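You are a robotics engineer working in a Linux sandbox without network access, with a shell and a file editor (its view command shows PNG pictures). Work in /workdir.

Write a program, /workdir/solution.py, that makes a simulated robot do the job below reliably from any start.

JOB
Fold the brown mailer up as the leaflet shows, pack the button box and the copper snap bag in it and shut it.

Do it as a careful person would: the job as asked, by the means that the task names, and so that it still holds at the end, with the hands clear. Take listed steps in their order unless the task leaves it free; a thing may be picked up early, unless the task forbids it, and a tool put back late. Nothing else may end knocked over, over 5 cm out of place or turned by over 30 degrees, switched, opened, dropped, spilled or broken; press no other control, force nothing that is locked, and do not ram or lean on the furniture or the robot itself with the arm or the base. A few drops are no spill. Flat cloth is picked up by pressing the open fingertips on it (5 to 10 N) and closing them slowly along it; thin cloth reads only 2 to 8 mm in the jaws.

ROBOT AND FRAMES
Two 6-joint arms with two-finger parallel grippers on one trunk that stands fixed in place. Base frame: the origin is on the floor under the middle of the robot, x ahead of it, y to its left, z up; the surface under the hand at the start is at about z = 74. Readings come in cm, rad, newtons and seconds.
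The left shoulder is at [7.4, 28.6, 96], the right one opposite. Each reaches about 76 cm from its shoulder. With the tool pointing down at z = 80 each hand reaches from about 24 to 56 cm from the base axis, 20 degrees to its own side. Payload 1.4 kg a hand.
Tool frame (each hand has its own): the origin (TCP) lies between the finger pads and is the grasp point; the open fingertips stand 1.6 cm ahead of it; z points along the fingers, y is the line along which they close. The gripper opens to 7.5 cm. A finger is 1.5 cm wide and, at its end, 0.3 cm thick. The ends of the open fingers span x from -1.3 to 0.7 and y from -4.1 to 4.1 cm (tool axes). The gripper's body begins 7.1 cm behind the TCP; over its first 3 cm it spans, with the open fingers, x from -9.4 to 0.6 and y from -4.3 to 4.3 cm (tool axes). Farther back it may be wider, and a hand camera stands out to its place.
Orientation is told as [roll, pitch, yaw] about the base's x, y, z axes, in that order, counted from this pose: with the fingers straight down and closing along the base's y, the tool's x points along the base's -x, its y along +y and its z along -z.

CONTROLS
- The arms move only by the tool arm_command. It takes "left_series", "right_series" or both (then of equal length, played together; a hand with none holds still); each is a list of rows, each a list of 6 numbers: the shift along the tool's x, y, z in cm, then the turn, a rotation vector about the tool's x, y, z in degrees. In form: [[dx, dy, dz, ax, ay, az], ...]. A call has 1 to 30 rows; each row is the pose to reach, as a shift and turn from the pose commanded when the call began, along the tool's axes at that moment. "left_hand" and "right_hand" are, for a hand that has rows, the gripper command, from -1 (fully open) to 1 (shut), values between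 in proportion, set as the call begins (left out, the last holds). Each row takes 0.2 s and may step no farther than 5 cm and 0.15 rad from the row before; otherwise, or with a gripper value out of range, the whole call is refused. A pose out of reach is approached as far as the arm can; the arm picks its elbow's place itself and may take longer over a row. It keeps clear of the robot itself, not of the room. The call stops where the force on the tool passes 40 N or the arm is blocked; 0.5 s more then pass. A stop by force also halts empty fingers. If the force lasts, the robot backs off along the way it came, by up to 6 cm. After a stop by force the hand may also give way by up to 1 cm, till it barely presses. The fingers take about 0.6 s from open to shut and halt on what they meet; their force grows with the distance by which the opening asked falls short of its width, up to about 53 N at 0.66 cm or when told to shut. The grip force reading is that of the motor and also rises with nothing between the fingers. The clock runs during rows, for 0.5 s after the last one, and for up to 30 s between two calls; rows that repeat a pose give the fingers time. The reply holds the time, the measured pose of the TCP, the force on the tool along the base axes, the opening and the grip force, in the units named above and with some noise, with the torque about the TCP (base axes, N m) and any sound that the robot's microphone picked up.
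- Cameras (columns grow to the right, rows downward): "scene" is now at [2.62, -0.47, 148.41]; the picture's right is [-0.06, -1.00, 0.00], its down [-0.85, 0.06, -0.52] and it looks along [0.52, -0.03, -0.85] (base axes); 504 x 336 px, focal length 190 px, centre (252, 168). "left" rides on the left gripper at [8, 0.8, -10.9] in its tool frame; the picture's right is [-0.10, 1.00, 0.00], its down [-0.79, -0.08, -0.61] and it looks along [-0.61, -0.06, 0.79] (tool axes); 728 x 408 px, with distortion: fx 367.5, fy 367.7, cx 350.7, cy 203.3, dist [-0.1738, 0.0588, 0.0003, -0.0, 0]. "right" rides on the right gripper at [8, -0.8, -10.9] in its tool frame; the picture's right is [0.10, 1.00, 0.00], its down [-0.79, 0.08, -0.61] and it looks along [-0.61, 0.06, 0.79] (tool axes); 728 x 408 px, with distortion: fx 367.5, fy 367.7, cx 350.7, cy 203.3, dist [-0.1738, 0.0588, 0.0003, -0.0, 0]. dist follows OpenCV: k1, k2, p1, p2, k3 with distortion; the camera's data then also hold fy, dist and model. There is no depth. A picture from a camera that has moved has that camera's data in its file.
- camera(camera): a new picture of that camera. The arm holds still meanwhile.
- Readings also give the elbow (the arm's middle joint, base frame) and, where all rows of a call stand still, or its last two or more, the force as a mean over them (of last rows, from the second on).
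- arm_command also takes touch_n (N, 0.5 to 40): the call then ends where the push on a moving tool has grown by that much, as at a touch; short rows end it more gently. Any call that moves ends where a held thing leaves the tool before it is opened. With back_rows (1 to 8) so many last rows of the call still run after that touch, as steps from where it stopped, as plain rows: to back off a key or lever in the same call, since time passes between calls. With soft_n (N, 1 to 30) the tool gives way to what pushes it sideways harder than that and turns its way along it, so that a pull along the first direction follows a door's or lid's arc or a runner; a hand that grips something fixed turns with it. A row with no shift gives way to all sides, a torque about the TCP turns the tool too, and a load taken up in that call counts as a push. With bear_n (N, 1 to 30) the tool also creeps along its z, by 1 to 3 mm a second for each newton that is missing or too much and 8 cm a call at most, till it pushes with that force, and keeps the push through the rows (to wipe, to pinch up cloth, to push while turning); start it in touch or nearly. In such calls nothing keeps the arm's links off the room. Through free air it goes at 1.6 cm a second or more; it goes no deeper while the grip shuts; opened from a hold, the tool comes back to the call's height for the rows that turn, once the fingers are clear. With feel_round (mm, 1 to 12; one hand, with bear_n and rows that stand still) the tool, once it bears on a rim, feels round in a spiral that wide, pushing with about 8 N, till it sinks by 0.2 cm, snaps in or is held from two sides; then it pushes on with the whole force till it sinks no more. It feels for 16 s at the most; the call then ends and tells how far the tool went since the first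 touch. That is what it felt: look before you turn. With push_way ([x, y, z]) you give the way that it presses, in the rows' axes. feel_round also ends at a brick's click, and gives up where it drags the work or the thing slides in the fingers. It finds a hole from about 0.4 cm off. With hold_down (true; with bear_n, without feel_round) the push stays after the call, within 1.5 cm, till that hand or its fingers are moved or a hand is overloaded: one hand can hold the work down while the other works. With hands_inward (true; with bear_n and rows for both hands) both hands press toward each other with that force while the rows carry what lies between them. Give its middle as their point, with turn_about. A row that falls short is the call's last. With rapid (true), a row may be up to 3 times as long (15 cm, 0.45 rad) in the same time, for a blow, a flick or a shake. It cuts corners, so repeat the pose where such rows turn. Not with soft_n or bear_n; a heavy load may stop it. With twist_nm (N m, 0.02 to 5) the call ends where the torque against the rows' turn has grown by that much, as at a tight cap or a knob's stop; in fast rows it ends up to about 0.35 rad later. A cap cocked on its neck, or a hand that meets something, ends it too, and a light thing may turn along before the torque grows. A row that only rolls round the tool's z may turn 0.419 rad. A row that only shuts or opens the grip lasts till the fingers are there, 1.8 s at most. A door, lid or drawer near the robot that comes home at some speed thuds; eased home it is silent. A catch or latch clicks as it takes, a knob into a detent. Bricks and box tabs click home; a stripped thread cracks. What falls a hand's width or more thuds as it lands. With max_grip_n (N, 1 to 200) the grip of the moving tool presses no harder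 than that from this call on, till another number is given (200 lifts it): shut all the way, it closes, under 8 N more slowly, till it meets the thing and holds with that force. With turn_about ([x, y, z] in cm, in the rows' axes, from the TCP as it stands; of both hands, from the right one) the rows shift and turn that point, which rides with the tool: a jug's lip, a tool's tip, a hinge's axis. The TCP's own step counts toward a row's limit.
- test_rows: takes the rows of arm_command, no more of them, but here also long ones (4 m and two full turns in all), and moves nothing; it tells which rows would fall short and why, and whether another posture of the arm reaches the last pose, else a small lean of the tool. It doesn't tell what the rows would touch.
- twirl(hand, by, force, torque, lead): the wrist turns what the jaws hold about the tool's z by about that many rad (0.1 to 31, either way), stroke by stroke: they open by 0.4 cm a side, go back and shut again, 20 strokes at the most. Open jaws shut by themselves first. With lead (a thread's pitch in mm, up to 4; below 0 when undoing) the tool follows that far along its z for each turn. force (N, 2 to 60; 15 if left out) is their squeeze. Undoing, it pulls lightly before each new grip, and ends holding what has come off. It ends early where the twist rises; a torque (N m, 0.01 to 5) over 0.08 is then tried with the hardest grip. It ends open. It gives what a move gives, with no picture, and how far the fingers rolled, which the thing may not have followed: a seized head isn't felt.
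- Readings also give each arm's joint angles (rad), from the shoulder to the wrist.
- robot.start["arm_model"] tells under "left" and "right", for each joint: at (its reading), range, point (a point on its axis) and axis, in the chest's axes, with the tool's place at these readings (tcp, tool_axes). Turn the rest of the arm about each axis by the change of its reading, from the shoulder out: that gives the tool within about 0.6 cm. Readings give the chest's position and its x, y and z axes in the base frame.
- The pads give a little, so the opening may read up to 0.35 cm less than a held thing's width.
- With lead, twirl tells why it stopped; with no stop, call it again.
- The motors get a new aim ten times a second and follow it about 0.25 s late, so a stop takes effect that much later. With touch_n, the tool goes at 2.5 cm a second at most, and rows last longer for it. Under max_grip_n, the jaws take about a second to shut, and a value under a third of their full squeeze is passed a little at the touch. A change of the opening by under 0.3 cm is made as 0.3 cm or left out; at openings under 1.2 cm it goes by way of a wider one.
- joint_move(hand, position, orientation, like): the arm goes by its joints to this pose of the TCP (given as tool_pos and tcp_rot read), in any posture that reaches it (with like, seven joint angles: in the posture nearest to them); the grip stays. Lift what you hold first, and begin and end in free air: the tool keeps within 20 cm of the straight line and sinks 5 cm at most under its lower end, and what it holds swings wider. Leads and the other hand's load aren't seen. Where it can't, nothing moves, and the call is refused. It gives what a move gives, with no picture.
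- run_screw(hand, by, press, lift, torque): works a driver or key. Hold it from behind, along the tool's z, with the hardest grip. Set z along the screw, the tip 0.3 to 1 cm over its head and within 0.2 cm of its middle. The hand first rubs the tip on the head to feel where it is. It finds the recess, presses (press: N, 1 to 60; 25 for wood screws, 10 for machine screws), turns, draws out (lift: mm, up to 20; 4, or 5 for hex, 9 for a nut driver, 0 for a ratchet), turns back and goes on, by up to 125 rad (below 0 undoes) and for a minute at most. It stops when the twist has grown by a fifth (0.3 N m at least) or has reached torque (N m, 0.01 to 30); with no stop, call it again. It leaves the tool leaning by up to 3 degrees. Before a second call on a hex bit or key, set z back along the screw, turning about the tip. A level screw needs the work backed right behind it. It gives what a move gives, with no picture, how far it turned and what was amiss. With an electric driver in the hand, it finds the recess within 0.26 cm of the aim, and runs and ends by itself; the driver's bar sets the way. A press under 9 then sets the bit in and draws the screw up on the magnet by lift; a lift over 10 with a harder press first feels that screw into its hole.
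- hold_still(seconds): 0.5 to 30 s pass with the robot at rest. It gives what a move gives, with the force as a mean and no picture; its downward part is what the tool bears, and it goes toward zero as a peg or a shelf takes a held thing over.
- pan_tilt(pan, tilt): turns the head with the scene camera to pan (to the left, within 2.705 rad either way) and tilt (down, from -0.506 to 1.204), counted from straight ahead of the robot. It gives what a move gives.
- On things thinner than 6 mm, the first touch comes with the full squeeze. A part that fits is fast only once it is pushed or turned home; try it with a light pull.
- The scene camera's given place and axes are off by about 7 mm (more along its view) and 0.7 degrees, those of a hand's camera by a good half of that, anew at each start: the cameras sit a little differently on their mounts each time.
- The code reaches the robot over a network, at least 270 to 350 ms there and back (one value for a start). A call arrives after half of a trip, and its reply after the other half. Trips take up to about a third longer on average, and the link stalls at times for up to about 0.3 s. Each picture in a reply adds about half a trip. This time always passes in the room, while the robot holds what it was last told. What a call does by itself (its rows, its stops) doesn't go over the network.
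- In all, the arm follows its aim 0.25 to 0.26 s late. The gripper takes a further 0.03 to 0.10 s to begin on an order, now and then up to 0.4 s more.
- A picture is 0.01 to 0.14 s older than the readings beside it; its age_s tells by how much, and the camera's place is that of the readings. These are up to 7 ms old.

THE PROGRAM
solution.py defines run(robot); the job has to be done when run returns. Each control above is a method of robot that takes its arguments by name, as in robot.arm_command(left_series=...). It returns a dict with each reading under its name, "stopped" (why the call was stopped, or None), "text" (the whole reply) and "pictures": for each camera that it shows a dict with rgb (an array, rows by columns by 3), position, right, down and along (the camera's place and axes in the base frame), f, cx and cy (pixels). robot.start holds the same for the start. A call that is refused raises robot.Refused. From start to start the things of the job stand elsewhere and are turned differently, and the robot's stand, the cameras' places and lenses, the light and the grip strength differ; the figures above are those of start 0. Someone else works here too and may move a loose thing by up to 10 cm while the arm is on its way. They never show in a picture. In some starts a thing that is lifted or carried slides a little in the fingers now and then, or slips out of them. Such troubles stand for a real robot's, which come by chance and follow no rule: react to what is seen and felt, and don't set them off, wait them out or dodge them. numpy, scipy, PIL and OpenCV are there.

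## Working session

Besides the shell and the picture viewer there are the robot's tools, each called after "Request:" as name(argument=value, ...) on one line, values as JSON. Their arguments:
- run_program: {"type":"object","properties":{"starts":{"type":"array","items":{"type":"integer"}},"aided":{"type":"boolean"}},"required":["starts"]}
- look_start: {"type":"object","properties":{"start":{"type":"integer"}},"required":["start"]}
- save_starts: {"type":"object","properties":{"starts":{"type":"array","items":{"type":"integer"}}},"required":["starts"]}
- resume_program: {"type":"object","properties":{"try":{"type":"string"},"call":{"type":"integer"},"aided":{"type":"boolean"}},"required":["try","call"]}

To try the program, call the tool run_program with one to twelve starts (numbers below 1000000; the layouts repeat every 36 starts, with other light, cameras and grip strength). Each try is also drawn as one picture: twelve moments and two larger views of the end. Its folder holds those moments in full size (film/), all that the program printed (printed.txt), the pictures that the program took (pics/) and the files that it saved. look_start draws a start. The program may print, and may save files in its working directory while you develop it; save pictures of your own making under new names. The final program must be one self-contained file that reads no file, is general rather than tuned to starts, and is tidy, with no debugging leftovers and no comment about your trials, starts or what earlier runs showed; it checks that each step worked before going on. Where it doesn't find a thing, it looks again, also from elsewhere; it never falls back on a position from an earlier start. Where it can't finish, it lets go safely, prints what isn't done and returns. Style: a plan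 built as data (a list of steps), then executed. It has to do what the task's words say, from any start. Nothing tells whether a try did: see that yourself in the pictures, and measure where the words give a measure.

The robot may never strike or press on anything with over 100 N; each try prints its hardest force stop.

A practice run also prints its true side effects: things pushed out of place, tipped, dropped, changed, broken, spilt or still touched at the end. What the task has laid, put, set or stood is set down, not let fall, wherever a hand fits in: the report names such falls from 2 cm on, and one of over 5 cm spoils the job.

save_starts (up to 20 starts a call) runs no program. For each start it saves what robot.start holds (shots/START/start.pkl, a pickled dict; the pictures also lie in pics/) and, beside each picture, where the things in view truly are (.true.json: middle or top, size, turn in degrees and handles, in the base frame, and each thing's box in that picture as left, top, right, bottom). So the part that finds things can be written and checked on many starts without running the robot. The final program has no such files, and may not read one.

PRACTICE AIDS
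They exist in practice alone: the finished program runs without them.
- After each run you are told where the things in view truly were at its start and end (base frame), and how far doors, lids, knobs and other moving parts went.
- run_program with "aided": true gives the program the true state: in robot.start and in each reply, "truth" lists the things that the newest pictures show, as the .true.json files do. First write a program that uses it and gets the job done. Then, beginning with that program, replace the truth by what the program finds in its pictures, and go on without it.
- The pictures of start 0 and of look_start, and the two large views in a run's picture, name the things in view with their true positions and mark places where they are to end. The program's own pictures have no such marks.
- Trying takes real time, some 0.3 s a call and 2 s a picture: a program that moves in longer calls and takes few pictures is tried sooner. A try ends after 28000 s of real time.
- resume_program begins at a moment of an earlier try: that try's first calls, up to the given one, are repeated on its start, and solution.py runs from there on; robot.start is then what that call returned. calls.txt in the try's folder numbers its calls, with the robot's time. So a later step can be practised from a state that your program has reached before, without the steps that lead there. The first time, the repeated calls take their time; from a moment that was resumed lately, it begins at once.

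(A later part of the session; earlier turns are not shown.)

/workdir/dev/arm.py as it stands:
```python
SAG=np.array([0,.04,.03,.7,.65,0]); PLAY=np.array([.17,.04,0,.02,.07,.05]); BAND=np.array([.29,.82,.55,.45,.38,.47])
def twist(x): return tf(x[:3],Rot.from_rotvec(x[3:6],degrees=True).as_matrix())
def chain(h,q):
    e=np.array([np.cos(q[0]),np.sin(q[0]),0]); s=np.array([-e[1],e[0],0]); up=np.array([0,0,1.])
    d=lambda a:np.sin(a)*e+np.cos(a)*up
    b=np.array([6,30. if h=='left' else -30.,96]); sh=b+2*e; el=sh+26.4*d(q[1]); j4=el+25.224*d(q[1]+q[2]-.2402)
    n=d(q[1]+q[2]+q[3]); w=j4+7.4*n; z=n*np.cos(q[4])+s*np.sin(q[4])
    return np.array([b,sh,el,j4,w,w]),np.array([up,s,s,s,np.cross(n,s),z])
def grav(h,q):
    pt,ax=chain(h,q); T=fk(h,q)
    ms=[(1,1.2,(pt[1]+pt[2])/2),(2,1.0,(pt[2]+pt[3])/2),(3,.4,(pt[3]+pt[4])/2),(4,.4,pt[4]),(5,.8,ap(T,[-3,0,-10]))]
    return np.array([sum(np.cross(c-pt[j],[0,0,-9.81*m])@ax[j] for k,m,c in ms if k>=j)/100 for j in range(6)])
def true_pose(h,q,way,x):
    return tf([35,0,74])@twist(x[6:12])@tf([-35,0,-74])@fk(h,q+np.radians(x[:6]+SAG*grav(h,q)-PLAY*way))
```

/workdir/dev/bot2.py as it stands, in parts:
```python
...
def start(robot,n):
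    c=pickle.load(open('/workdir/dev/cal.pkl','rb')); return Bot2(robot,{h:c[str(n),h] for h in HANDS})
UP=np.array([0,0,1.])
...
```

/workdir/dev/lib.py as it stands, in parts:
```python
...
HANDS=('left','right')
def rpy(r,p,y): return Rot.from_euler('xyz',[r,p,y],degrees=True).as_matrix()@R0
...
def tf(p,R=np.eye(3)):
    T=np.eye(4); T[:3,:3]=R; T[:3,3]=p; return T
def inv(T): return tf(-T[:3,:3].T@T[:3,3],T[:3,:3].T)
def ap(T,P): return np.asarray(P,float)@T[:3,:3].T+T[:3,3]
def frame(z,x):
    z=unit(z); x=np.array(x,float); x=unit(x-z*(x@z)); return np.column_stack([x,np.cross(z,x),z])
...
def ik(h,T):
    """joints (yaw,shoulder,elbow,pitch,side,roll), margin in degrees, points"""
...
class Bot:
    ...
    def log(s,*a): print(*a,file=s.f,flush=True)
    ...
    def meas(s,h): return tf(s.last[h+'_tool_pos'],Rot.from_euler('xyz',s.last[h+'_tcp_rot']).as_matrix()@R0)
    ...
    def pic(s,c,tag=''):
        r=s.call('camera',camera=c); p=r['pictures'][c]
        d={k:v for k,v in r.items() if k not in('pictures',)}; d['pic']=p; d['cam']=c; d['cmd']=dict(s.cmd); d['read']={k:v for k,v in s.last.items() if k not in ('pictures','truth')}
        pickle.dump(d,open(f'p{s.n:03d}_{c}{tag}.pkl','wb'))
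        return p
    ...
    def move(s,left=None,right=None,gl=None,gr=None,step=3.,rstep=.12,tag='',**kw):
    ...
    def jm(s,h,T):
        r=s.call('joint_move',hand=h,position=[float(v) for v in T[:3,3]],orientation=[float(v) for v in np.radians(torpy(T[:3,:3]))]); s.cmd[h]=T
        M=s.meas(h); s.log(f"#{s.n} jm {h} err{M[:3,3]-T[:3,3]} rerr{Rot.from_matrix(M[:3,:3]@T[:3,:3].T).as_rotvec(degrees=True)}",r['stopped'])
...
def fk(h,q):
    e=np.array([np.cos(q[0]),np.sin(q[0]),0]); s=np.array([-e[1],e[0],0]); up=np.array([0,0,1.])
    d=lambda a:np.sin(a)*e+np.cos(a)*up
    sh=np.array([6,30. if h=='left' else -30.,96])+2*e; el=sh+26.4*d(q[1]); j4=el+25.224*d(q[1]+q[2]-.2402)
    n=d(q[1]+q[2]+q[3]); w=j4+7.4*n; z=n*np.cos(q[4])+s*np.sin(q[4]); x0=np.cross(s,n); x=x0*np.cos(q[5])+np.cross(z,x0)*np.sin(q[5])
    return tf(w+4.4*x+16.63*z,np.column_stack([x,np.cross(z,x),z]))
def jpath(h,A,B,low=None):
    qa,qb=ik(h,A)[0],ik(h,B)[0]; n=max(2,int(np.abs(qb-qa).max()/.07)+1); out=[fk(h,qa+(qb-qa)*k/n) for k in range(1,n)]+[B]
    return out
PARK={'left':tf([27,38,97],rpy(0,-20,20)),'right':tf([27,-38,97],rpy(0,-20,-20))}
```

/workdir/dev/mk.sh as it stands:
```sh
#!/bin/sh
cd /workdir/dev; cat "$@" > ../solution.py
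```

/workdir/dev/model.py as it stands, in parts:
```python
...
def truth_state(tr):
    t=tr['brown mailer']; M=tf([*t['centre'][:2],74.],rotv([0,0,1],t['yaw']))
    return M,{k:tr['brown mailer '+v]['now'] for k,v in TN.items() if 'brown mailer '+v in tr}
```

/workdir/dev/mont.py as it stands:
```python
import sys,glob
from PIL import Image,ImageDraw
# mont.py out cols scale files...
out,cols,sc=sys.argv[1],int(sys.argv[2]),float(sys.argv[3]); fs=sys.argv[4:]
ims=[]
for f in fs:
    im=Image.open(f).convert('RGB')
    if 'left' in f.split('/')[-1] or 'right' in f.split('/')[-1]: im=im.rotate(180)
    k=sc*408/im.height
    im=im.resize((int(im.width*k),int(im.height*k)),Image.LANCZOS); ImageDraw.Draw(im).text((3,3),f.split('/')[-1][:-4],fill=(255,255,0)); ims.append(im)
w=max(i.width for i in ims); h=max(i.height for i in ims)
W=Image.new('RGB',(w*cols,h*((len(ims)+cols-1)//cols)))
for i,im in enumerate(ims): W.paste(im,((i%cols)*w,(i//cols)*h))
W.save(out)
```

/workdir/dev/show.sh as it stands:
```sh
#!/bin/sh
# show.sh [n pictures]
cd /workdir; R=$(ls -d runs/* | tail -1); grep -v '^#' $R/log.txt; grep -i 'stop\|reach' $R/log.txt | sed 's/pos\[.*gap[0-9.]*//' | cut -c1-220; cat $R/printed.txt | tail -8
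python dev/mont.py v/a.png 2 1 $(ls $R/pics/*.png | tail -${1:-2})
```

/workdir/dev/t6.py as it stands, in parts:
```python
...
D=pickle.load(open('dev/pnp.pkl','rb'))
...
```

```bash
cd /workdir; cat > dev/bot3.py <<'E'
STIFF=np.array([1.3,1.3,1.3,.19,.19,.18]); UP=np.array([0,0,1.])
sind=lambda a:np.sin(np.radians(a)); cosd=lambda a:np.cos(np.radians(a))
def yaw(M): return np.degrees(np.arctan2(M[1,0],M[0,0]))
def wrap(a): return (a+180)%360-180
def grip(gap): return float(np.clip(1-gap/3.75,-1,1))
class Aim:
    """tool pose T with the wrench W (N, N cm about the TCP) that the tool is to exert there"""
    def __init__(s,T,W=np.zeros(6)): s.T=T; s.W=W
    def __rmatmul__(s,M): return Aim(M@s.T,np.r_[M[:3,:3]@s.W[:3],M[:3,:3]@s.W[3:]])
    __array_ufunc__=None
def aim(p,z,x,y=0,F=(0,0,0),depth=1.6,low=False):
    R=frame(z,x); r=R@[0,y,depth]; p=np.array(p,float)+(UP*(.65*abs(R[2,0])+.17*abs(R[2,1])) if low else 0)
    return Aim(tf(p-r,R),np.r_[F,np.cross(r,F)])
def between(A,B,step,turn):
    d=B.T[:3,3]-A.T[:3,3]; rv=Rot.from_matrix(A.T[:3,:3].T@B.T[:3,:3]).as_rotvec()
    n=max(1,int(np.ceil(max((np.linalg.norm(d)+np.linalg.norm(B.W[:3]-A.W[:3])/4)/step,np.linalg.norm(rv)/turn)-1e-6)))
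    return [Aim(tf(A.T[:3,3]+d*k,A.T[:3,:3]@Rot.from_rotvec(rv*k).as_matrix()),A.W*(1-k)+B.W*k) for k in np.arange(1,n+1)/n]
def jac(h,q):
    pt,ax=chain(h,q); return np.c_[np.cross(ax,fk(h,q)[:3,3]-pt),ax]/100
class Bot3(Bot):
    def __init__(s,robot,n):
        super().__init__(robot); c=pickle.load(open('/workdir/dev/cal.pkl','rb')); s.cal={h:c[str(n),h] for h in HANDS}
        s.way={h:np.zeros(6) for h in HANDS}; s.trim={h:np.zeros(6) for h in HANDS}; s.M=np.eye(4)
        if robot.start['t']>0:
            for h in HANDS: s.jm(h,s.meas(h))
        s.goal={h:Aim(s.true(h)) for h in HANDS}
    def q(s,h): return ik(h,s.meas(h))[0]
    def load(s,h):
        """joint torques that the tool exerts"""
        d=np.degrees(ik(h,s.cmd[h])[0]-s.q(h)); return STIFF*(d-np.clip(d,-BAND,BAND))
    def push(s,h):
        q=s.q(h); pt,ax=chain(h,q); J=np.cross(ax,ap(s.meas(h),[0,0,1.6])-pt)/100; w=1/(STIFF*BAND)
        return s.M[:3,:3].T@np.linalg.lstsq(J*w[:,None],s.load(h)*w,rcond=None)[0]
    def true(s,h): return true_pose(h,s.q(h)-np.radians(SAG*s.load(h)),s.way[h],s.cal[h])
    def joints(s,h,A):
        T=A.T
        for _ in range(3): q=ik(h,T)[0]; T=T@inv(true_pose(h,q,np.zeros(6),s.cal[h]))@A.T
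        q,m,_=ik(h,T); return q+np.radians((1/STIFF+SAG)*(jac(h,q)@A.W)),m
    def run(s,left=None,right=None,step=1.5,rstep=.1,tag='',world=False,**kw):
        P={}
        for h,v in (('left',left),('right',right)):
            if v is None: continue
            A=s.goal[h]; way=s.way[h]; q0=s.joints(h,A)[0]; P[h]=[]; worst=np.full(6,99.)
            for B in (v if isinstance(v,list) else [v]):
                B=B if world else s.M@B
                for C in between(A,B,step,rstep):
                    q,m=s.joints(h,C); way=np.clip(way+np.degrees(q-q0)/.15,-1,1); q0=q; worst=np.minimum(worst,m)
                    P[h].append(fk(h,q+np.radians((BAND+PLAY)*way)))
                A=B
            if worst.min()<1: s.log('LIMIT',tag,h,worst)
            s.way[h]=way; s.goal[h]=A
        ok=s.move(**P,step=4.9,rstep=.149,tag=tag,**kw)
        if not ok:
            for h in P: s.goal[h]=Aim(s.true(h))
        return ok
    def do(s,h,T,g=None,**kw): return s.run(**{h:T,'g'+h[0]:g},**kw)
    def fly(s,left=None,right=None,gl=None,gr=None,world=False):
        P={h:[Aim(T) for T in jpath(h,s.goal[h].T,A.T if world else s.M@A.T)] for h,A in (('left',left),('right',right)) if A is not None}
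        return s.run(**P,gl=gl,gr=gr,step=4.4,rstep=.135,tag='fly',world=True)
    def to(s,h,A,g=None): return s.fly(**{h:A,'g'+h[0]:g})
    def tip(s,h,side=0): return ap(inv(s.M)@s.true(h),[0,side*s.last[h+'_finger_gap']/2,1.6])
    def sync(s): s.M=truth_state(s.truth)[0]
    def ang(s): return ' '.join(f'{k}={v:.0f}' for k,v in truth_state(s.truth)[1].items() if abs(v)>=1.5)
    def look(s,h,tag='',side=0):
        M=truth_state(s.truth)[0]; D=inv(s.M)@M
        s.log('>',tag,'|',s.ang(),'| tip',s.tip(h,side),'F',s.push(h).round(1),'gap',s.last[h+'_finger_gap'],'slid',D[:2,3].round(1),round(yaw(D),1))
    def park(s,*hs): s.fly(**{h:Aim(PARK[h]) for h in hs or HANDS},world=True)
def flap(d,x):
    """aim maker for a flap that points along d"""
    d=np.array(d,float); x=np.array(x,float); s=np.sign(np.cross(-UP,x)@-d)
    return lambda r,w,t,y=0,a=0,F=(0,0):aim(d*r+UP*w+x*a,-d*sind(t)-UP*cosd(t),x,s*y,d*F[0]+UP*F[1])
def pry(b,h,R,hinge,edge,a,t,f,top):
    L=edge-hinge
    b.to(h,R(edge+.9,2.5,t,-3.75,a),-1); b.do(h,[R(edge+.9,.1,t,-3.75,a),R(edge+.9,.1,t,-3.75,a,(0,-2.5))],step=.8); b.look(h,'down',-1)
    b.do(h,[R(edge-.2,.1,t,-3.75,a,(-1,-1.5)),R(edge,.1,t,-3.75,a,(-f,-1.5))],step=.5); b.look(h,f'pushed {t} {f}',-1)
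    A=lambda k:R(hinge+L*cosd(k),.1+L*sind(k),t+k,-3.75,a,(-f*cosd(k)-.5*sind(k),.5*cosd(k)-f*sind(k)))
    b.do(h,[A(k) for k in np.linspace(0,top/3,3)[1:]],step=3); b.look(h,'1/3',-1)
    b.do(h,[A(k) for k in np.linspace(top/3,top,5)[1:]],step=3); b.look(h,'top',-1)
    b.do(h,R(edge+1.5,L*sind(top)*.7,t+top,-3.75,a)); b.look(h,'free',-1); b.sync()
E
cat > dev/e9.py <<'E'
def run(robot):
    b=Bot3(robot,21)
    b.park(); b.pic('scene'); b.sync()
    Rr=flap([1,0,0],[0,-1,0]); Rl=flap([-1,0,0],[0,-1,0])
    def hold(h,R):
        b.to(h,R(3,3,20),1); b.do(h,[R(3,.3,20),R(3,.3,20,F=(0,-15))],step=1); b.look(h,'hold')
    hold('left',Rl); pry(b,'right',Rr,8.83,21.59,2.8,12,4,25)
    b.do('left',[Rl(3,.3,20),Rl(3,4,20)]); b.park(); hold('right',Rr); pry(b,'left',Rl,8.83,21.59,2.8,12,7,25)
    b.park('left'); pry(b,'left',flap([0,-1,0],[1,0,0]),5.17,11.21,-4.5,12,9,35)
E
sh dev/mk.sh lib.py model.py arm.py bot3.py e9.py
```

```text
(no output)
```

Request:
run_program(starts=[21], aided=true)

```text
start 21: the program ran to its end; ended at 68 s after 27 calls; force stops 0; side effects: order box is still touched; picture: runs/031_start21/film.png
truly, at the start (base frame, cm): brown mailer middle [36.0, 1.3, 74.1], turned -105.0 degrees; button box middle [47.9, -27.6, 74.9], turned 140.0 degrees; brown mailer inside top [36.4, 1.2, 74.3], turned -105.0 degrees; copper snap bag middle [57.6, 23.5, 74.9], turned 25.0 degrees; brown mailer right inner wall middle [31.2, -16.7, 74.1], turned to -0.0 degrees (shut 90.0, open 0.0); brown mailer right wall top middle [32.1, -13.5, 74.1], turned to -0.0 degrees (shut 90.0, open 0.0); brown mailer right outer wall middle [32.9, -10.2, 74.1], turned to -0.0 degrees (shut 90.0, open 0.0); brown mailer right back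 ear middle [41.0, -11.2, 74.1], turned to 0.0 degrees (shut 90.0, open 0.0); brown mailer right front ear middle [25.4, -7.0, 74.1], turned to -0.0 degrees (shut 90.0, open 0.0); brown mailer right lid wing middle [49.1, -12.5, 74.1], turned to 0.0 degrees (shut 90.0, open 0.0); brown mailer back wall middle [43.9, -0.8, 74.1], turned to -0.0 degrees (shut 90.0, open 0.0); brown mailer front wall middle [28.1, 3.4, 74.1], turned to 0.0 degrees (shut 90.0, open 0.0); brown mailer lid middle [51.7, -2.9, 74.1], turned to -0.0 degrees (shut 90.0, open 0.0); brown mailer tuck flap middle [59.1, -4.8, 74.1], turned to -0.0 degrees (shut 90.0, open 0.0); brown mailer left back ear middle [46.5, 9.6, 74.1], turned to 0.0 degrees (shut 90.0, open 0.0); brown mailer left outer wall middle [39.0, 12.8, 74.1], turned to -0.0 degrees (shut 90.0, open 0.0)
truly, at the end (base frame, cm): brown mailer middle [36.2, 1.2, 74.1], turned -106.0 degrees; button box middle [47.9, -27.6, 74.9], turned 140.0 degrees; brown mailer inside top [36.5, 1.1, 74.3], turned -106.0 degrees; copper snap bag middle [57.6, 23.5, 74.9], turned 25.0 degrees; brown mailer front wall middle [28.3, 3.4, 74.1], turned to 0.0 degrees (shut 90.0, open 0.0); brown mailer right outer wall middle [32.9, -10.3, 74.2], turned to 0.7 degrees (shut 90.0, open 0.0); brown mailer back wall middle [44.1, -1.1, 74.2], turned to 0.1 degrees (shut 90.0, open 0.0); brown mailer left front ear middle [31.3, 13.7, 74.2], turned to 0.0 degrees (shut 90.0, open 0.0); brown mailer right front ear middle [25.5, -7.0, 74.2], turned to 0.0 degrees (shut 90.0, open 0.0); brown mailer right back ear middle [41.0, -11.4, 74.2], turned to 0.0 degrees (shut 90.0, open 0.0); brown mailer right wall top middle [32.0, -13.5, 74.2], turned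 to 0.6 degrees (shut 90.0, open 0.0); brown mailer left outer wall middle [39.4, 12.6, 74.2], turned to 0.2 degrees (shut 90.0, open 0.0); brown mailer right inner wall middle [31.1, -16.7, 74.3], turned to 0.7 degrees (shut 90.0, open 0.0); brown mailer left wall top middle [40.3, 15.9, 74.2], turned to -0.2 degrees (shut 90.0, open 0.0); brown mailer left back ear middle [46.8, 9.3, 74.2], turned to 0.0 degrees (shut 90.0, open 0.0); brown mailer lid middle [51.8, -3.3, 74.2], turned to -0.0 degrees (shut 90.0, open 0.0)
truly, parts that move: brown mailer right inner wall turns from 90 (shut) to 0 (open) degrees: -0 at the start, -0 to 0.8 on the way, 0.7 at the end; brown mailer right wall top turns from 90 (shut) to 0 (open) degrees: -0 at the start, -0 to 0.7 on the way, 0.6 at the end; brown mailer right outer wall turns from 90 (shut) to 0 (open) degrees: -0 at the start, -0 to 0.7 on the way, 0.7 at the end; brown mailer right back ear turns from 90 (shut) to 0 (open) degrees: 0 at the start, 0 to 0 on the way, 0 at the end; brown mailer right front ear turns from 90 (shut) to 0 (open) degrees: -0 at the start, -0 to -0 on the way, 0 at the end; brown mailer right lid wing turns from 90 (shut) to 0 (open) degrees: 0 at the start, 0 to 0 on the way, 0 at the end; brown mailer back wall turns from 90 (shut) to 0 (open) degrees: -0 at the start, -0 to 0.1 on the way, 0.1 at the end; brown mailer front wall turns from 90 (shut) to 0 (open) degrees: 0 at the start, 0 to 0 on the way, 0 at the end
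```

```bash
sh /workdir/dev/show.sh 2
```

```text
> hold |  | tip [-3.03 -0.31  0.26] F [ -0.1   0.1 -15.2] gap 0.0 slid [0. 0.] 0.0
> down |  | tip [22.72 -3.11 -0.06] F [-0.2  0.2 -0.9] gap 7.49 slid [0. 0.] 0.0
> pushed 12 4 |  | tip [21.64 -3.02  0.08] F [-4.2  0.5  0.9] gap 7.49 slid [0. 0.] 0.0
> 1/3 |  | tip [19.94 -2.21  2.52] F [-1.   0.1  0.6] gap 7.49 slid [0. 0.] 0.0
> top |  | tip [19.3  -2.36  6.1 ] F [0.4 0.  1. ] gap 7.49 slid [0. 0.] 0.0
> free |  | tip [23.15 -3.07  3.59] F [ 0.2 -0.1 -0.1] gap 7.49 slid [0. 0.] 0.0
> hold |  | tip [ 2.99 -0.37  0.2 ] F [  0.4   0.2 -15.3] gap 0.0 slid [0. 0.] 0.0
> down |  | tip [-15.11  -3.09   1.42] F [ 0.2  0.2 -1.1] gap 7.49 slid [0. 0.] 0.0
> pushed 12 7 |  | tip [-14.31  -3.1    1.32] F [7.5 0.5 0.8] gap 7.49 slid [0. 0.] 0.0
> 1/3 | outerL=2 topL=8 innerL=7 | tip [-14.17  -3.13   4.57] F [5.7 1.3 3.2] gap 7.49 slid [0. 0.] 0.0
> top |  | tip [-12.16  -3.28  10.61] F [-0.   0.1  0.6] gap 7.49 slid [0. 0.] 0.0
> free |  | tip [-17.14  -2.92   8.16] F [0. 0. 0.] gap 7.49 slid [0. 0.] 0.0
> down |  | tip [-4.73 -5.24  1.28] F [-0.   0.3 -1.2] gap 7.49 slid [0. 0.] 0.0
> pushed 12 9 |  | tip [-3.65  4.47  7.42] F [ 0.1  0.6 -0.5] gap 7.49 slid [0.  0.2] -1.0
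> 1/3 |  | tip [-4.12  2.31 10.16] F [ 0.2  0.4 -0.2] gap 7.49 slid [0.  0.2] -1.0
> top |  | tip [-5.27 -3.01 10.96] F [-0.6 -1.9  2.6] gap 7.49 slid [0.  0.2] -1.0
> free |  | tip [-4.72 -6.62  8.34] F [0. 0. 0.] gap 7.49 slid [0.  0.2] -1.0
#27 t68.0  l   left hand out of reach, approached as far as the arm can: row 4 (row 4: the arm would meet the robot's body; short by 1.5 cm and 0.035 rad)
```

```bash
cd /workdir; cat >> dev/bot3.py <<'E'
def pinch(b,h,d,x,edge,a=0,squeeze=8,press=22,top=36):
    R=flap(d,x); s=np.sign(np.cross(-UP,x)@-np.array(d,float)); r=edge-6.85
    def both(t,gap):
        A=R(r,.3,t,gap/2,a,(0,-press)); B=R(r+gap,0,t,-gap/2,a,(0,-3)); return Aim(A.T,A.W+B.W)
    b.to(h,R(r,2.5,2.3,3.75,a),-1); b.do(h,[R(r,.3,2.3,3.75,a),both(2.3,7.5)],step=1); b.look(h,'down',s); b.log('   outer',b.tip(h,-s))
    b.do(h,[both(2.3,6.9)]*4,1,max_grip_n=squeeze); b.look(h,'pinched',s); b.log('   outer',b.tip(h,-s),b.last[h+'_grasp_force'])
    for t0,t1 in ((2.3,-8),(-8,-top)):
        gap=b.last[h+'_finger_gap']
        b.do(h,[R(r,.3,t,gap/2,a,(0,-press)) for t in np.linspace(t0,t1,4)[1:]],rstep=.07); b.look(h,f't {t1}',s)
    b.do(h,[R(r,.3,t1,3.75,a)],-1,max_grip_n=200); b.do(h,[R(r,3,t1,3.75,a),R(r,7,-10,3.75,a)],step=2.5); b.look(h,'free',s); b.sync()
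E
cat > dev/e9.py <<'E'
def run(robot):
    b=Bot3(robot,21)
    b.park(); b.pic('scene'); b.sync()
    pinch(b,'right',[1,0,0],[0,-1,0],21.59,2.8); b.park()
    pinch(b,'left',[-1,0,0],[0,-1,0],21.59,2.8,squeeze=6); 
    pinch(b,'left',[0,-1,0],[-1,0,0],11.21,4.5,squeeze=10,press=25); b.park()
    pinch(b,'right',[1,0,0],[0,-1,0],12.95,-17.5,squeeze=8); b.park()
E
sh dev/mk.sh lib.py model.py arm.py bot3.py e9.py
```

```text
(no output)
```

Request:
run_program(starts=[21], aided=true)

```text
start 21: the program ran to its end; ended at 85 s after 33 calls; force stops 2, the hardest at 44 N; side effects: none; picture: runs/032_start21/film.png
truly, at the start (base frame, cm): brown mailer middle [36.0, 1.3, 74.1], turned -105.0 degrees; button box middle [47.9, -27.6, 74.9], turned 140.0 degrees; brown mailer inside top [36.4, 1.2, 74.3], turned -105.0 degrees; copper snap bag middle [57.6, 23.5, 74.9], turned 25.0 degrees; brown mailer right inner wall middle [31.2, -16.7, 74.1], turned to -0.0 degrees (shut 90.0, open 0.0); brown mailer right wall top middle [32.1, -13.5, 74.1], turned to -0.0 degrees (shut 90.0, open 0.0); brown mailer right outer wall middle [32.9, -10.2, 74.1], turned to -0.0 degrees (shut 90.0, open 0.0); brown mailer right back ear middle [41.0, -11.2, 74.1], turned to 0.0 degrees (shut 90.0, open 0.0); brown mailer right front ear middle [25.4, -7.0, 74.1], turned to -0.0 degrees (shut 90.0, open 0.0); brown mailer right lid wing middle [49.1, -12.5, 74.1], turned to 0.0 degrees (shut 90.0, open 0.0); brown mailer back wall middle [43.9, -0.8, 74.1], turned to -0.0 degrees (shut 90.0, open 0.0); brown mailer front wall middle [28.1, 3.4, 74.1], turned to 0.0 degrees (shut 90.0, open 0.0); brown mailer lid middle [51.7, -2.9, 74.1],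 turned to -0.0 degrees (shut 90.0, open 0.0); brown mailer tuck flap middle [59.1, -4.8, 74.1], turned to -0.0 degrees (shut 90.0, open 0.0); brown mailer left back ear middle [46.5, 9.6, 74.1], turned to 0.0 degrees (shut 90.0, open 0.0); brown mailer left outer wall middle [39.0, 12.8, 74.1], turned to -0.0 degrees (shut 90.0, open 0.0)
truly, at the end (base frame, cm): brown mailer middle [34.4, 1.4, 74.2], turned -102.0 degrees; button box middle [49.8, -34.2, 74.9], turned 144.0 degrees; brown mailer inside top [34.8, 1.3, 74.3], turned -102.0 degrees; copper snap bag middle [57.6, 23.5, 74.9], turned 25.0 degrees; knurled mast rod middle [31.5, -56.0, 81.0], turned -90.0 degrees; teal thread cone middle [41.5, -54.2, 79.6], turned 120.0 degrees; plain mast rod middle [31.5, -61.5, 81.0], turned -90.0 degrees; brown mailer left inner wall middle [38.3, 19.5, 74.7], turned to 7.1 degrees (shut 90.0, open 0.0); brown mailer right inner wall middle [30.5, -16.7, 74.2], turned to -0.1 degrees (shut 90.0, open 0.0); brown mailer left wall top middle [37.7, 16.4, 74.2], turned to 2.8 degrees (shut 90.0, open 0.0); brown mailer left front ear middle [28.8, 13.6, 74.2], turned to 0.2 degrees (shut 90.0, open 0.0); peg block middle [31.5, -61.0, 75.2], turned -90.0 degrees; brown mailer right wall top middle [31.2, -13.5, 74.2], turned to 0.6 degrees (shut 90.0, open 0.0); brown mailer left outer wall middle [36.9, 13.1, 74.2], turned to -0.0 degrees (shut 90.0, open 0.0); purple thread cone middle [51.0, -54.2, 79.6], turned 50.0 degrees; orange thread cone middle [41.5, -63.5, 79.6], turned -20.0 degrees
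truly, parts that move: brown mailer right inner wall turns from 90 (shut) to 0 (open) degrees: -0 at the start, -0.1 to -0 on the way, -0.1 at the end; brown mailer right wall top turns from 90 (shut) to 0 (open) degrees: -0 at the start, -0 to 1.3 on the way, 0.6 at the end; brown mailer right outer wall turns from 90 (shut) to 0 (open) degrees: -0 at the start, -0.1 to 0.2 on the way, 0 at the end; brown mailer right back ear turns from 90 (shut) to 0 (open) degrees: 0 at the start, 0 to 0.3 on the way, 0.3 at the end; brown mailer right front ear turns from 90 (shut) to 0 (open) degrees: -0 at the start, -0 to 0.1 on the way, 0.1 at the end; brown mailer right lid wing turns from 90 (shut) to 0 (open) degrees: 0 at the start, -0.1 to 0 on the way, -0 at the end; brown mailer back wall turns from 90 (shut) to 0 (open) degrees: -0 at the start, -0.1 to 0.1 on the way, -0 at the end; brown mailer front wall turns from 90 (shut) to 0 (open) degrees: 0 at the start, 0 to 0.3 on the way, 0.3 at the end
```

```bash
sh /workdir/dev/show.sh 2
```

```text
> down |  | tip [15.05 -2.95 -0.02] F [0. 0. 0.] gap 7.49 slid [0. 0.] 0.0
   outer [22.54 -3.01 -0.21]
> pinched |  | tip [15.31 -2.98 -0.02] F [0. 0. 0.] gap 6.69 slid [ 0.3 -0.1] 0.0
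   outer [21.99 -3.   -0.21] 3.1
> t -8 |  | tip [15.33 -2.99 -0.03] F [0. 0. 0.] gap 6.62 slid [ 0.3 -0.1] 0.0
> t -36 |  | tip [15.36 -3.   -0.04] F [0. 0. 0.] gap 6.59 slid [ 0.3 -0.1] 0.0
> free |  | tip [17.19 -3.84  4.28] F [-4.9 -1.   9.1] gap 7.49 slid [ 1.8 -1. ] 1.0
> down |  | tip [-14.6   -3.46   0.24] F [ -3.5   0.2 -25.6] gap 7.49 slid [0. 0.] -0.0
   outer [-22.09  -3.49  -0.04]
> pinched |  | tip [-14.7   -3.46   0.22] F [ -2.5   0.3 -24.6] gap 7.3 slid [-0.1 -0. ] -0.0
   outer [-22.    -3.48  -0.04] 7.1
> t -8 | topL=6 innerL=5 | tip [-14.66  -3.35   0.22] F [ -3.9   1.2 -16.3] gap 6.91 slid [-0.1 -0. ] -0.0
> t -36 | topL=15 innerL=27 | tip [-15.22  -3.53   0.44] F [ -0.6   2.  -17.4] gap 6.18 slid [0.1 0. ] 1.0
> free | topL=3 innerL=7 | tip [-14.77  -2.86   6.98] F [0. 0. 0.] gap 7.46 slid [0.1 0. ] 1.0
> down | topL=3 innerL=7 | tip [-5.21 -4.99 -0.18] F [  0.7  -4.5 -27.7] gap 7.46 slid [0. 0.] -0.0
   outer [ -5.25 -12.45  -0.36]
> pinched | topL=3 innerL=7 | tip [-4.98 -5.07  0.05] F [0. 0. 0.] gap 6.34 slid [-0.1  0.1] -1.0
   outer [ -5.05 -11.41  -0.18] 0.0
> t -8 | topL=3 innerL=7 | tip [-5.27 -5.16 -0.  ] F [  1.2  -3.2 -22. ] gap 6.59 slid [-0.1  0.2] -1.0
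LIMIT  left [99.   50.8  42.6  -3.47 70.36 50.9 ]
> t -36 | topL=3 innerL=7 | tip [-5.06 -5.48  0.63] F [  1.5  -0.4 -22.4] gap 6.5 slid [-0.1  0.2] -1.0
LIMIT  left [99.   51.06 42.98 -3.33 70.23 50.94]
LIMIT  left [98.78 53.65 43.45 -6.54 69.89 51.05]
> free | topL=3 innerL=7 | tip [-4.34 -4.51  0.23] F [0. 0. 0.] gap 7.49 slid [-0.   0.2] -1.0
LIMIT fly left [99.   57.3  49.8   0.71 70.29 54.04]
> down | topL=3 innerL=7 | tip [ 9.48 16.43  0.11] F [0. 0. 0.] gap 7.49 slid [-0.3 -0.1] 1.0
   outer [16.95 16.51  0.7 ]
> pinched | topL=3 innerL=7 | tip [ 9.94 16.    0.12] F [0. 0. 0.] gap 3.39 slid [-0.2 -0. ] -0.0
   outer [13.33 16.04  0.24] 0.0
> t -8 | topL=3 innerL=7 | tip [10.6  16.08  0.07] F [ -0.3   0.3 -19.3] gap 0.0 slid [0.1 0.1] -1.0
LIMIT  right [  99.     27.94 -162.63  -13.67   63.79   70.65]
> t -36 | topL=3 innerL=7 | tip [ 8.89 18.6   0.95] F [0. 0. 0.] gap 0.38 slid [-0.3  1.2] 2.0
LIMIT  right [  99.     30.17 -120.06  -14.92   62.72   72.92]
LIMIT  right [  99.     32.85 -123.34  -17.6    62.72   72.94]
> free | topL=3 innerL=7 | tip [ 6.89 16.04  0.15] F [0. 0. 0.] gap 7.46 slid [-1.6 -0.4] 3.0
#4 t9.2  r   right hand out of reach, approached as far as the arm can: row 8 (row 8: the arm would meet the robot's body; short by 0.7 cm and 0.017 rad)
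#5 t10.4  r   right hand out of reach, approached as far as the arm can: row 1 (row 1: the arm would meet the robot's body; short by 1.7 cm and 0.052 rad)
#6 t11.7  r   right hand out of reach, approached as far as the arm can: row 1 (row 1: the arm would meet the robot's body; short by 1.4 cm and 0.07 rad)
#7 t12.8  r   right hand out of reach, approached as far as the arm can: row 1 (row 1: the arm would meet the robot's body; short by 0.6 cm and 0.087 rad)
#20 t46.4  l  stopped in row 4 (left hand): the force on the tool passed its limit at 40 N (th
#23 t53.3  l   left hand out of reach, approached as far as the arm can: row 5 (row 5: joint 4 at its end (1 is at the shoulder); short by 1.1 cm and 0.035 rad)
#24 t54.6  l   left hand out of reach, approached as far as the arm can: row 1 (row 1: joint 4 at its end (1 is at the shoulder); short by 1.2 cm and 0.017 rad)
#27 t68.2  r  stopped in row 10 (right hand): the arm was blocked (hand on something outside);
#28 t71.3  r  stopped in row 10 (right hand): the arm was blocked (hand on something outside);
#30 t75.4  r  stopped in row 3 (right hand): the force on the tool passed its limit at 44 N (t
#31 t76.7  r   right hand out of reach, approached as far as the arm can: row 2 (row 2: joint 4 at its end (1 is at the shoulder); short by 0.7 cm and 0.052 rad)
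#32 t77.8  r   right hand out of reach, approached as far as the arm can: row 1 (row 1: joint 4 at its end (1 is at the shoulder); short by 1.0 cm and 0.052 rad)
```

```bash
cd /workdir; cat > dev/e10.py <<'E'
def run(robot):
    b=Bot(robot); h='right'; T0=b.cmd[h]
    def test(Ts):
        rows=[]
        for T in Ts:
            D=inv(T0)@T; rows.append([float(v) for v in (*D[:3,3],*Rot.from_matrix(D[:3,:3]).as_rotvec(degrees=True))])
        return robot.test_rows(right_series=rows)
    first=True
    for name,R in (('vert',rpy(0,0,0)),('roll+',rpy(0,0,90)),('roll-',rpy(0,0,-60)),('fwd45',rpy(0,-45,30)),('fwd50roll',frame([.65,.4,-.64],[-.4,.65,0])),('side50',rpy(50,0,0))):
        for y in (-2,-17):
            for z in (76,82,90):
                xs=np.arange(38,9,-1.); r=test([tf([x,y,z],R) for x in xs])
                if first: b.log({k:v for k,v in r.items() if k!='pictures'}); first=False
                t=r['text']; i=t.find('row'); b.log('>',name,y,z,t[i:i+110].replace('\n',' '))
E
sh dev/mk.sh lib.py model.py arm.py bot3.py e10.py
```

```text
(no output)
```

Request:
run_program(starts=[21], aided=true)

```text
start 21: the program ran to its end; ended at 13 s after 36 calls; force stops 0; side effects: none; picture: runs/033_start21/film.png
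truly, at the start (base frame, cm): brown mailer middle [36.0, 1.3, 74.1], turned -105.0 degrees; button box middle [47.9, -27.6, 74.9], turned 140.0 degrees; brown mailer inside top [36.4, 1.2, 74.3], turned -105.0 degrees; copper snap bag middle [57.6, 23.5, 74.9], turned 25.0 degrees; brown mailer right inner wall middle [31.2, -16.7, 74.1], turned to -0.0 degrees (shut 90.0, open 0.0); brown mailer right wall top middle [32.1, -13.5, 74.1], turned to -0.0 degrees (shut 90.0, open 0.0); brown mailer right outer wall middle [32.9, -10.2, 74.1], turned to -0.0 degrees (shut 90.0, open 0.0); brown mailer right back ear middle [41.0, -11.2, 74.1], turned to 0.0 degrees (shut 90.0, open 0.0); brown mailer right front ear middle [25.4, -7.0, 74.1], turned to -0.0 degrees (shut 90.0, open 0.0); brown mailer right lid wing middle [49.1, -12.5, 74.1], turned to 0.0 degrees (shut 90.0, open 0.0); brown mailer back wall middle [43.9, -0.8, 74.1], turned to -0.0 degrees (shut 90.0, open 0.0); brown mailer front wall middle [28.1, 3.4, 74.1], turned to 0.0 degrees (shut 90.0, open 0.0); brown mailer lid middle [51.7, -2.9, 74.1], turned to -0.0 degrees (shut 90.0, open 0.0); brown mailer tuck flap middle [59.1, -4.8, 74.1], turned to -0.0 degrees (shut 90.0, open 0.0); brown mailer left back ear middle [46.5, 9.6, 74.1], turned to 0.0 degrees (shut 90.0, open 0.0); brown mailer left outer wall middle [39.0, 12.8, 74.1], turned to -0.0 degrees (shut 90.0, open 0.0)
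truly, at the end (base frame, cm): brown mailer middle [36.0, 1.3, 74.1], turned -105.0 degrees; button box middle [47.9, -27.6, 74.9], turned 140.0 degrees; brown mailer inside top [36.4, 1.2, 74.3], turned -105.0 degrees; copper snap bag middle [57.6, 23.5, 74.9], turned 25.0 degrees; brown mailer right inner wall middle [31.2, -16.7, 74.1], turned to -0.0 degrees (shut 90.0, open 0.0); brown mailer right wall top middle [32.1, -13.5, 74.1], turned to -0.0 degrees (shut 90.0, open 0.0); brown mailer right outer wall middle [32.9, -10.2, 74.1], turned to -0.0 degrees (shut 90.0, open 0.0); brown mailer right back ear middle [41.0, -11.2, 74.1], turned to 0.0 degrees (shut 90.0, open 0.0); brown mailer right front ear middle [25.4, -7.0, 74.1], turned to -0.0 degrees (shut 90.0, open 0.0); brown mailer right lid wing middle [49.1, -12.5, 74.1], turned to 0.0 degrees (shut 90.0, open 0.0); brown mailer back wall middle [43.9, -0.8, 74.1], turned to -0.0 degrees (shut 90.0, open 0.0); brown mailer front wall middle [28.1, 3.4, 74.1], turned to 0.0 degrees (shut 90.0, open 0.0); brown mailer lid middle [51.7, -2.9, 74.1], turned to -0.0 degrees (shut 90.0, open 0.0); brown mailer tuck flap middle [59.1, -4.8, 74.1], turned to -0.0 degrees (shut 90.0, open 0.0); brown mailer left back ear middle [46.5, 9.6, 74.1], turned to 0.0 degrees (shut 90.0, open 0.0); brown mailer left outer wall middle [39.0, 12.8, 74.1], turned to -0.0 degrees (shut 90.0, open 0.0)
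truly, parts that move: brown mailer right inner wall turns from 90 (shut) to 0 (open) degrees: -0 at the start, -0 to -0 on the way, -0 at the end; brown mailer right wall top turns from 90 (shut) to 0 (open) degrees: -0 at the start, -0 to -0 on the way, -0 at the end; brown mailer right outer wall turns from 90 (shut) to 0 (open) degrees: -0 at the start, -0 to -0 on the way, -0 at the end; brown mailer right back ear turns from 90 (shut) to 0 (open) degrees: 0 at the start, 0 to 0 on the way, 0 at the end; brown mailer right front ear turns from 90 (shut) to 0 (open) degrees: -0 at the start, -0 to -0 on the way, -0 at the end; brown mailer right lid wing turns from 90 (shut) to 0 (open) degrees: 0 at the start, 0 to 0 on the way, 0 at the end; brown mailer back wall turns from 90 (shut) to 0 (open) degrees: -0 at the start, -0 to -0 on the way, -0 at the end; brown mailer front wall turns from 90 (shut) to 0 (open) degrees: 0 at the start, 0 to 0 on the way, 0 at the end
```

```bash
cd /workdir; cut -c1-900 $(ls -d runs/* | tail -1)/log.txt
```

```text
{'stopped': None, 'text': "right hand would fall short: row 23, 24, 25, 26, 27, 28, 29 (row 23: the arm would meet the robot's body; short by 1.1 cm and 0.0 rad; no clear posture reaches the last pose from here)", 'right hand would fall short': "row 23, 24, 25, 26, 27, 28, 29 (row 23: the arm would meet the robot's body; short by 1.1 cm and 0.0 rad; no clear posture reaches the last pose from here)", 'truth': [{'name': 'brown mailer', 'centre': [36.0, 1.3, 74.1], 'size': [17.6, 10.3, 0.3], 'yaw': -105.0, 'tilt': 0, 'foot_top_z': [74.0, 74.3]}, {'name': 'button box', 'centre': [47.9, -27.6, 74.9], 'size': [7.5, 4.5, 1.8], 'yaw': 140.0, 'tilt': 0, 'foot_top_z': [74.0, 75.8]}, {'name': 'brown mailer inside', 'top': [36.4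, 1.2, 74.3], 'size': [13.2, 7.6], 'yaw': -105.0}, {'name': 'copper snap bag', 'centre': [57.6, 23.5, 74.9], 'size': [5.1, 8.8, 1.7], 'yaw': 25.0, 'tilt': 1, 'foot_top_z': [
> vert -2 76 row 23, 24, 25, 26, 27, 28, 29 (row 23: the arm would meet the robot's body; short by 1.1 cm and 0.0 rad; no c
> vert -2 82 row 23, 24, 25, 26, 27, 28, 29 (row 23: the arm would meet the robot's body; short by 1.1 cm and 0.0 rad; no c
> vert -2 90 row is in reach
> vert -17 76 row 23, 24, 25, 26, 27, 28, 29 (row 23: the arm would meet the robot's body; short by 1.1 cm and 0.0 rad; no c
> vert -17 82 row 23, 24, 25, 26, 27, 28, 29 (row 23: the arm would meet the robot's body; short by 1.2 cm and 0.0 rad; no c
> vert -17 90 row is in reach
> roll+ -2 76 row 17, 18, 19, 20, 21, 22, 23, 24, 25, 26, 27, 28, 29 (row 17: the arm would meet the robot's body; short by 
> roll+ -2 82 row 18, 19, 20, 21, 22, 23, 24, 25, 26, 27, 28, 29 (row 18: the arm would meet the robot's body; short by 1.0 
> roll+ -2 90 row is in reach
> roll+ -17 76 row 17, 18, 19, 20, 21, 22, 23, 24, 25, 26, 27, 28, 29 (row 17: the arm would meet the robot's body; short by 
> roll+ -17 82 row 18, 19, 20, 21, 22, 23, 24, 25, 26, 27, 28, 29 (row 18: the arm would meet the robot's body; short by 1.0 
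> roll+ -17 90 row is in reach
> roll- -2 76 row 18, 19, 20, 21, 22, 23, 24, 25, 26, 27, 28, 29 (row 18: the arm would meet the robot's body; short by 1.0 
> roll- -2 82 row 18, 19, 20, 21, 22, 23, 24, 25, 26, 27, 28, 29 (row 18: the arm would meet the robot's body; short by 0.5 
> roll- -2 90 row 21, 22, 23, 24, 25, 26, 27, 28, 29 (row 21: joint 6 at its end (1 is at the shoulder); short by 0.9 cm and
> roll- -17 76 row 18, 19, 20, 21, 22, 23, 24, 25, 26, 27, 28, 29 (row 18: the arm would meet the robot's body; short by 1.1 
> roll- -17 82 row 18, 19, 20, 21, 22, 23, 24, 25, 26, 27, 28, 29 (row 18: the arm would meet the robot's body; short by 0.5 
> roll- -17 90 row 26, 27, 28, 29 (row 26: the arm would meet the robot's body; short by 0.7 cm and 0.0 rad; no clear posture
> fwd45 -2 76 row 10, 11, 12, 13, 14, 15, 16, 17, 18, 19, 20, 21, 22, 23, 24, 25, 26, 27, 28, 29 (row 10: the arm would meet
> fwd45 -2 82 row 10, 11, 12, 13, 14, 15, 16, 17, 18, 19, 20, 21, 22, 23, 24, 25, 26, 27, 28, 29 (row 10: the arm would meet
> fwd45 -2 90 row is in reach
> fwd45 -17 76 row 10, 11, 12, 13, 14, 15, 16, 17, 18, 19, 20, 21, 22, 23, 24, 25, 26, 27, 28, 29 (row 10: the arm would meet
> fwd45 -17 82 row 10, 11, 12, 13, 14, 15, 16, 17, 18, 19, 20, 21, 22, 23, 24, 25, 26, 27, 28, 29 (row 10: the arm would meet
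> fwd45 -17 90 row 16, 17, 18, 19, 20, 21, 22, 23, 24, 25, 26, 27, 28, 29 (row 16: the arm would meet the robot's body; short
> fwd50roll -2 76 row 9, 10, 11, 12, 13, 14, 15, 16, 17, 18, 19, 20, 21, 22, 23, 24, 25, 26, 27, 28, 29 (row 9: the arm would me
> fwd50roll -2 82 row 15, 16, 17, 18, 19, 20, 21, 22, 23, 24, 25, 26, 27, 28, 29 (row 15: the arm would meet the robot's body; s
> fwd50roll -2 90 row 19, 20, 21, 22, 23, 24, 25, 26, 27, 28, 29 (row 19: joint 6 at its end (1 is at the shoulder); short by 0.
> fwd50roll -17 76 row 9, 10, 11, 12, 13, 14, 15, 16, 17, 18, 19, 20, 21, 22, 23, 24, 25, 26, 27, 28, 29 (row 9: the arm would me
> fwd50roll -17 82 row 10, 11, 12, 13, 14, 15, 16, 17, 18, 19, 20, 21, 22, 23, 24, 25, 26, 27, 28, 29 (row 10: joint 3 at its end
> fwd50roll -17 90 row 17, 18, 19, 20, 21, 22, 23, 24, 25, 26, 27, 28, 29 (row 17: the arm would meet the robot's body; short by 
> side50 -2 76 row 13, 14, 15, 16, 17, 18, 19, 20, 21, 22, 23, 24, 25, 26, 27, 28, 29 (row 13: the arm would meet the robot's
> side50 -2 82 row 23, 24, 25, 26, 27, 28, 29 (row 23: the arm would meet the robot's body; short by 1.1 cm and 0.0 rad; no c
> side50 -2 90 row 23, 24, 25, 26, 27, 28, 29 (row 23: the arm would meet the robot's body; short by 0.9 cm and 0.0 rad; no c
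> side50 -17 76 row 13, 14, 15, 16, 17, 18, 19, 20, 21, 22, 23, 24, 25, 26, 27, 28, 29 (row 13: the arm would meet the robot's
> side50 -17 82 row 20, 21, 22, 23, 24, 25, 26, 27, 28, 29 (row 20: the arm would meet the robot's body; short by 1.1 cm and 0
> side50 -17 90 row 18, 19, 20, 21, 22, 23, 24, 25, 26, 27, 28, 29 (row 18: the arm would meet the robot's body; short by 1.0 
```

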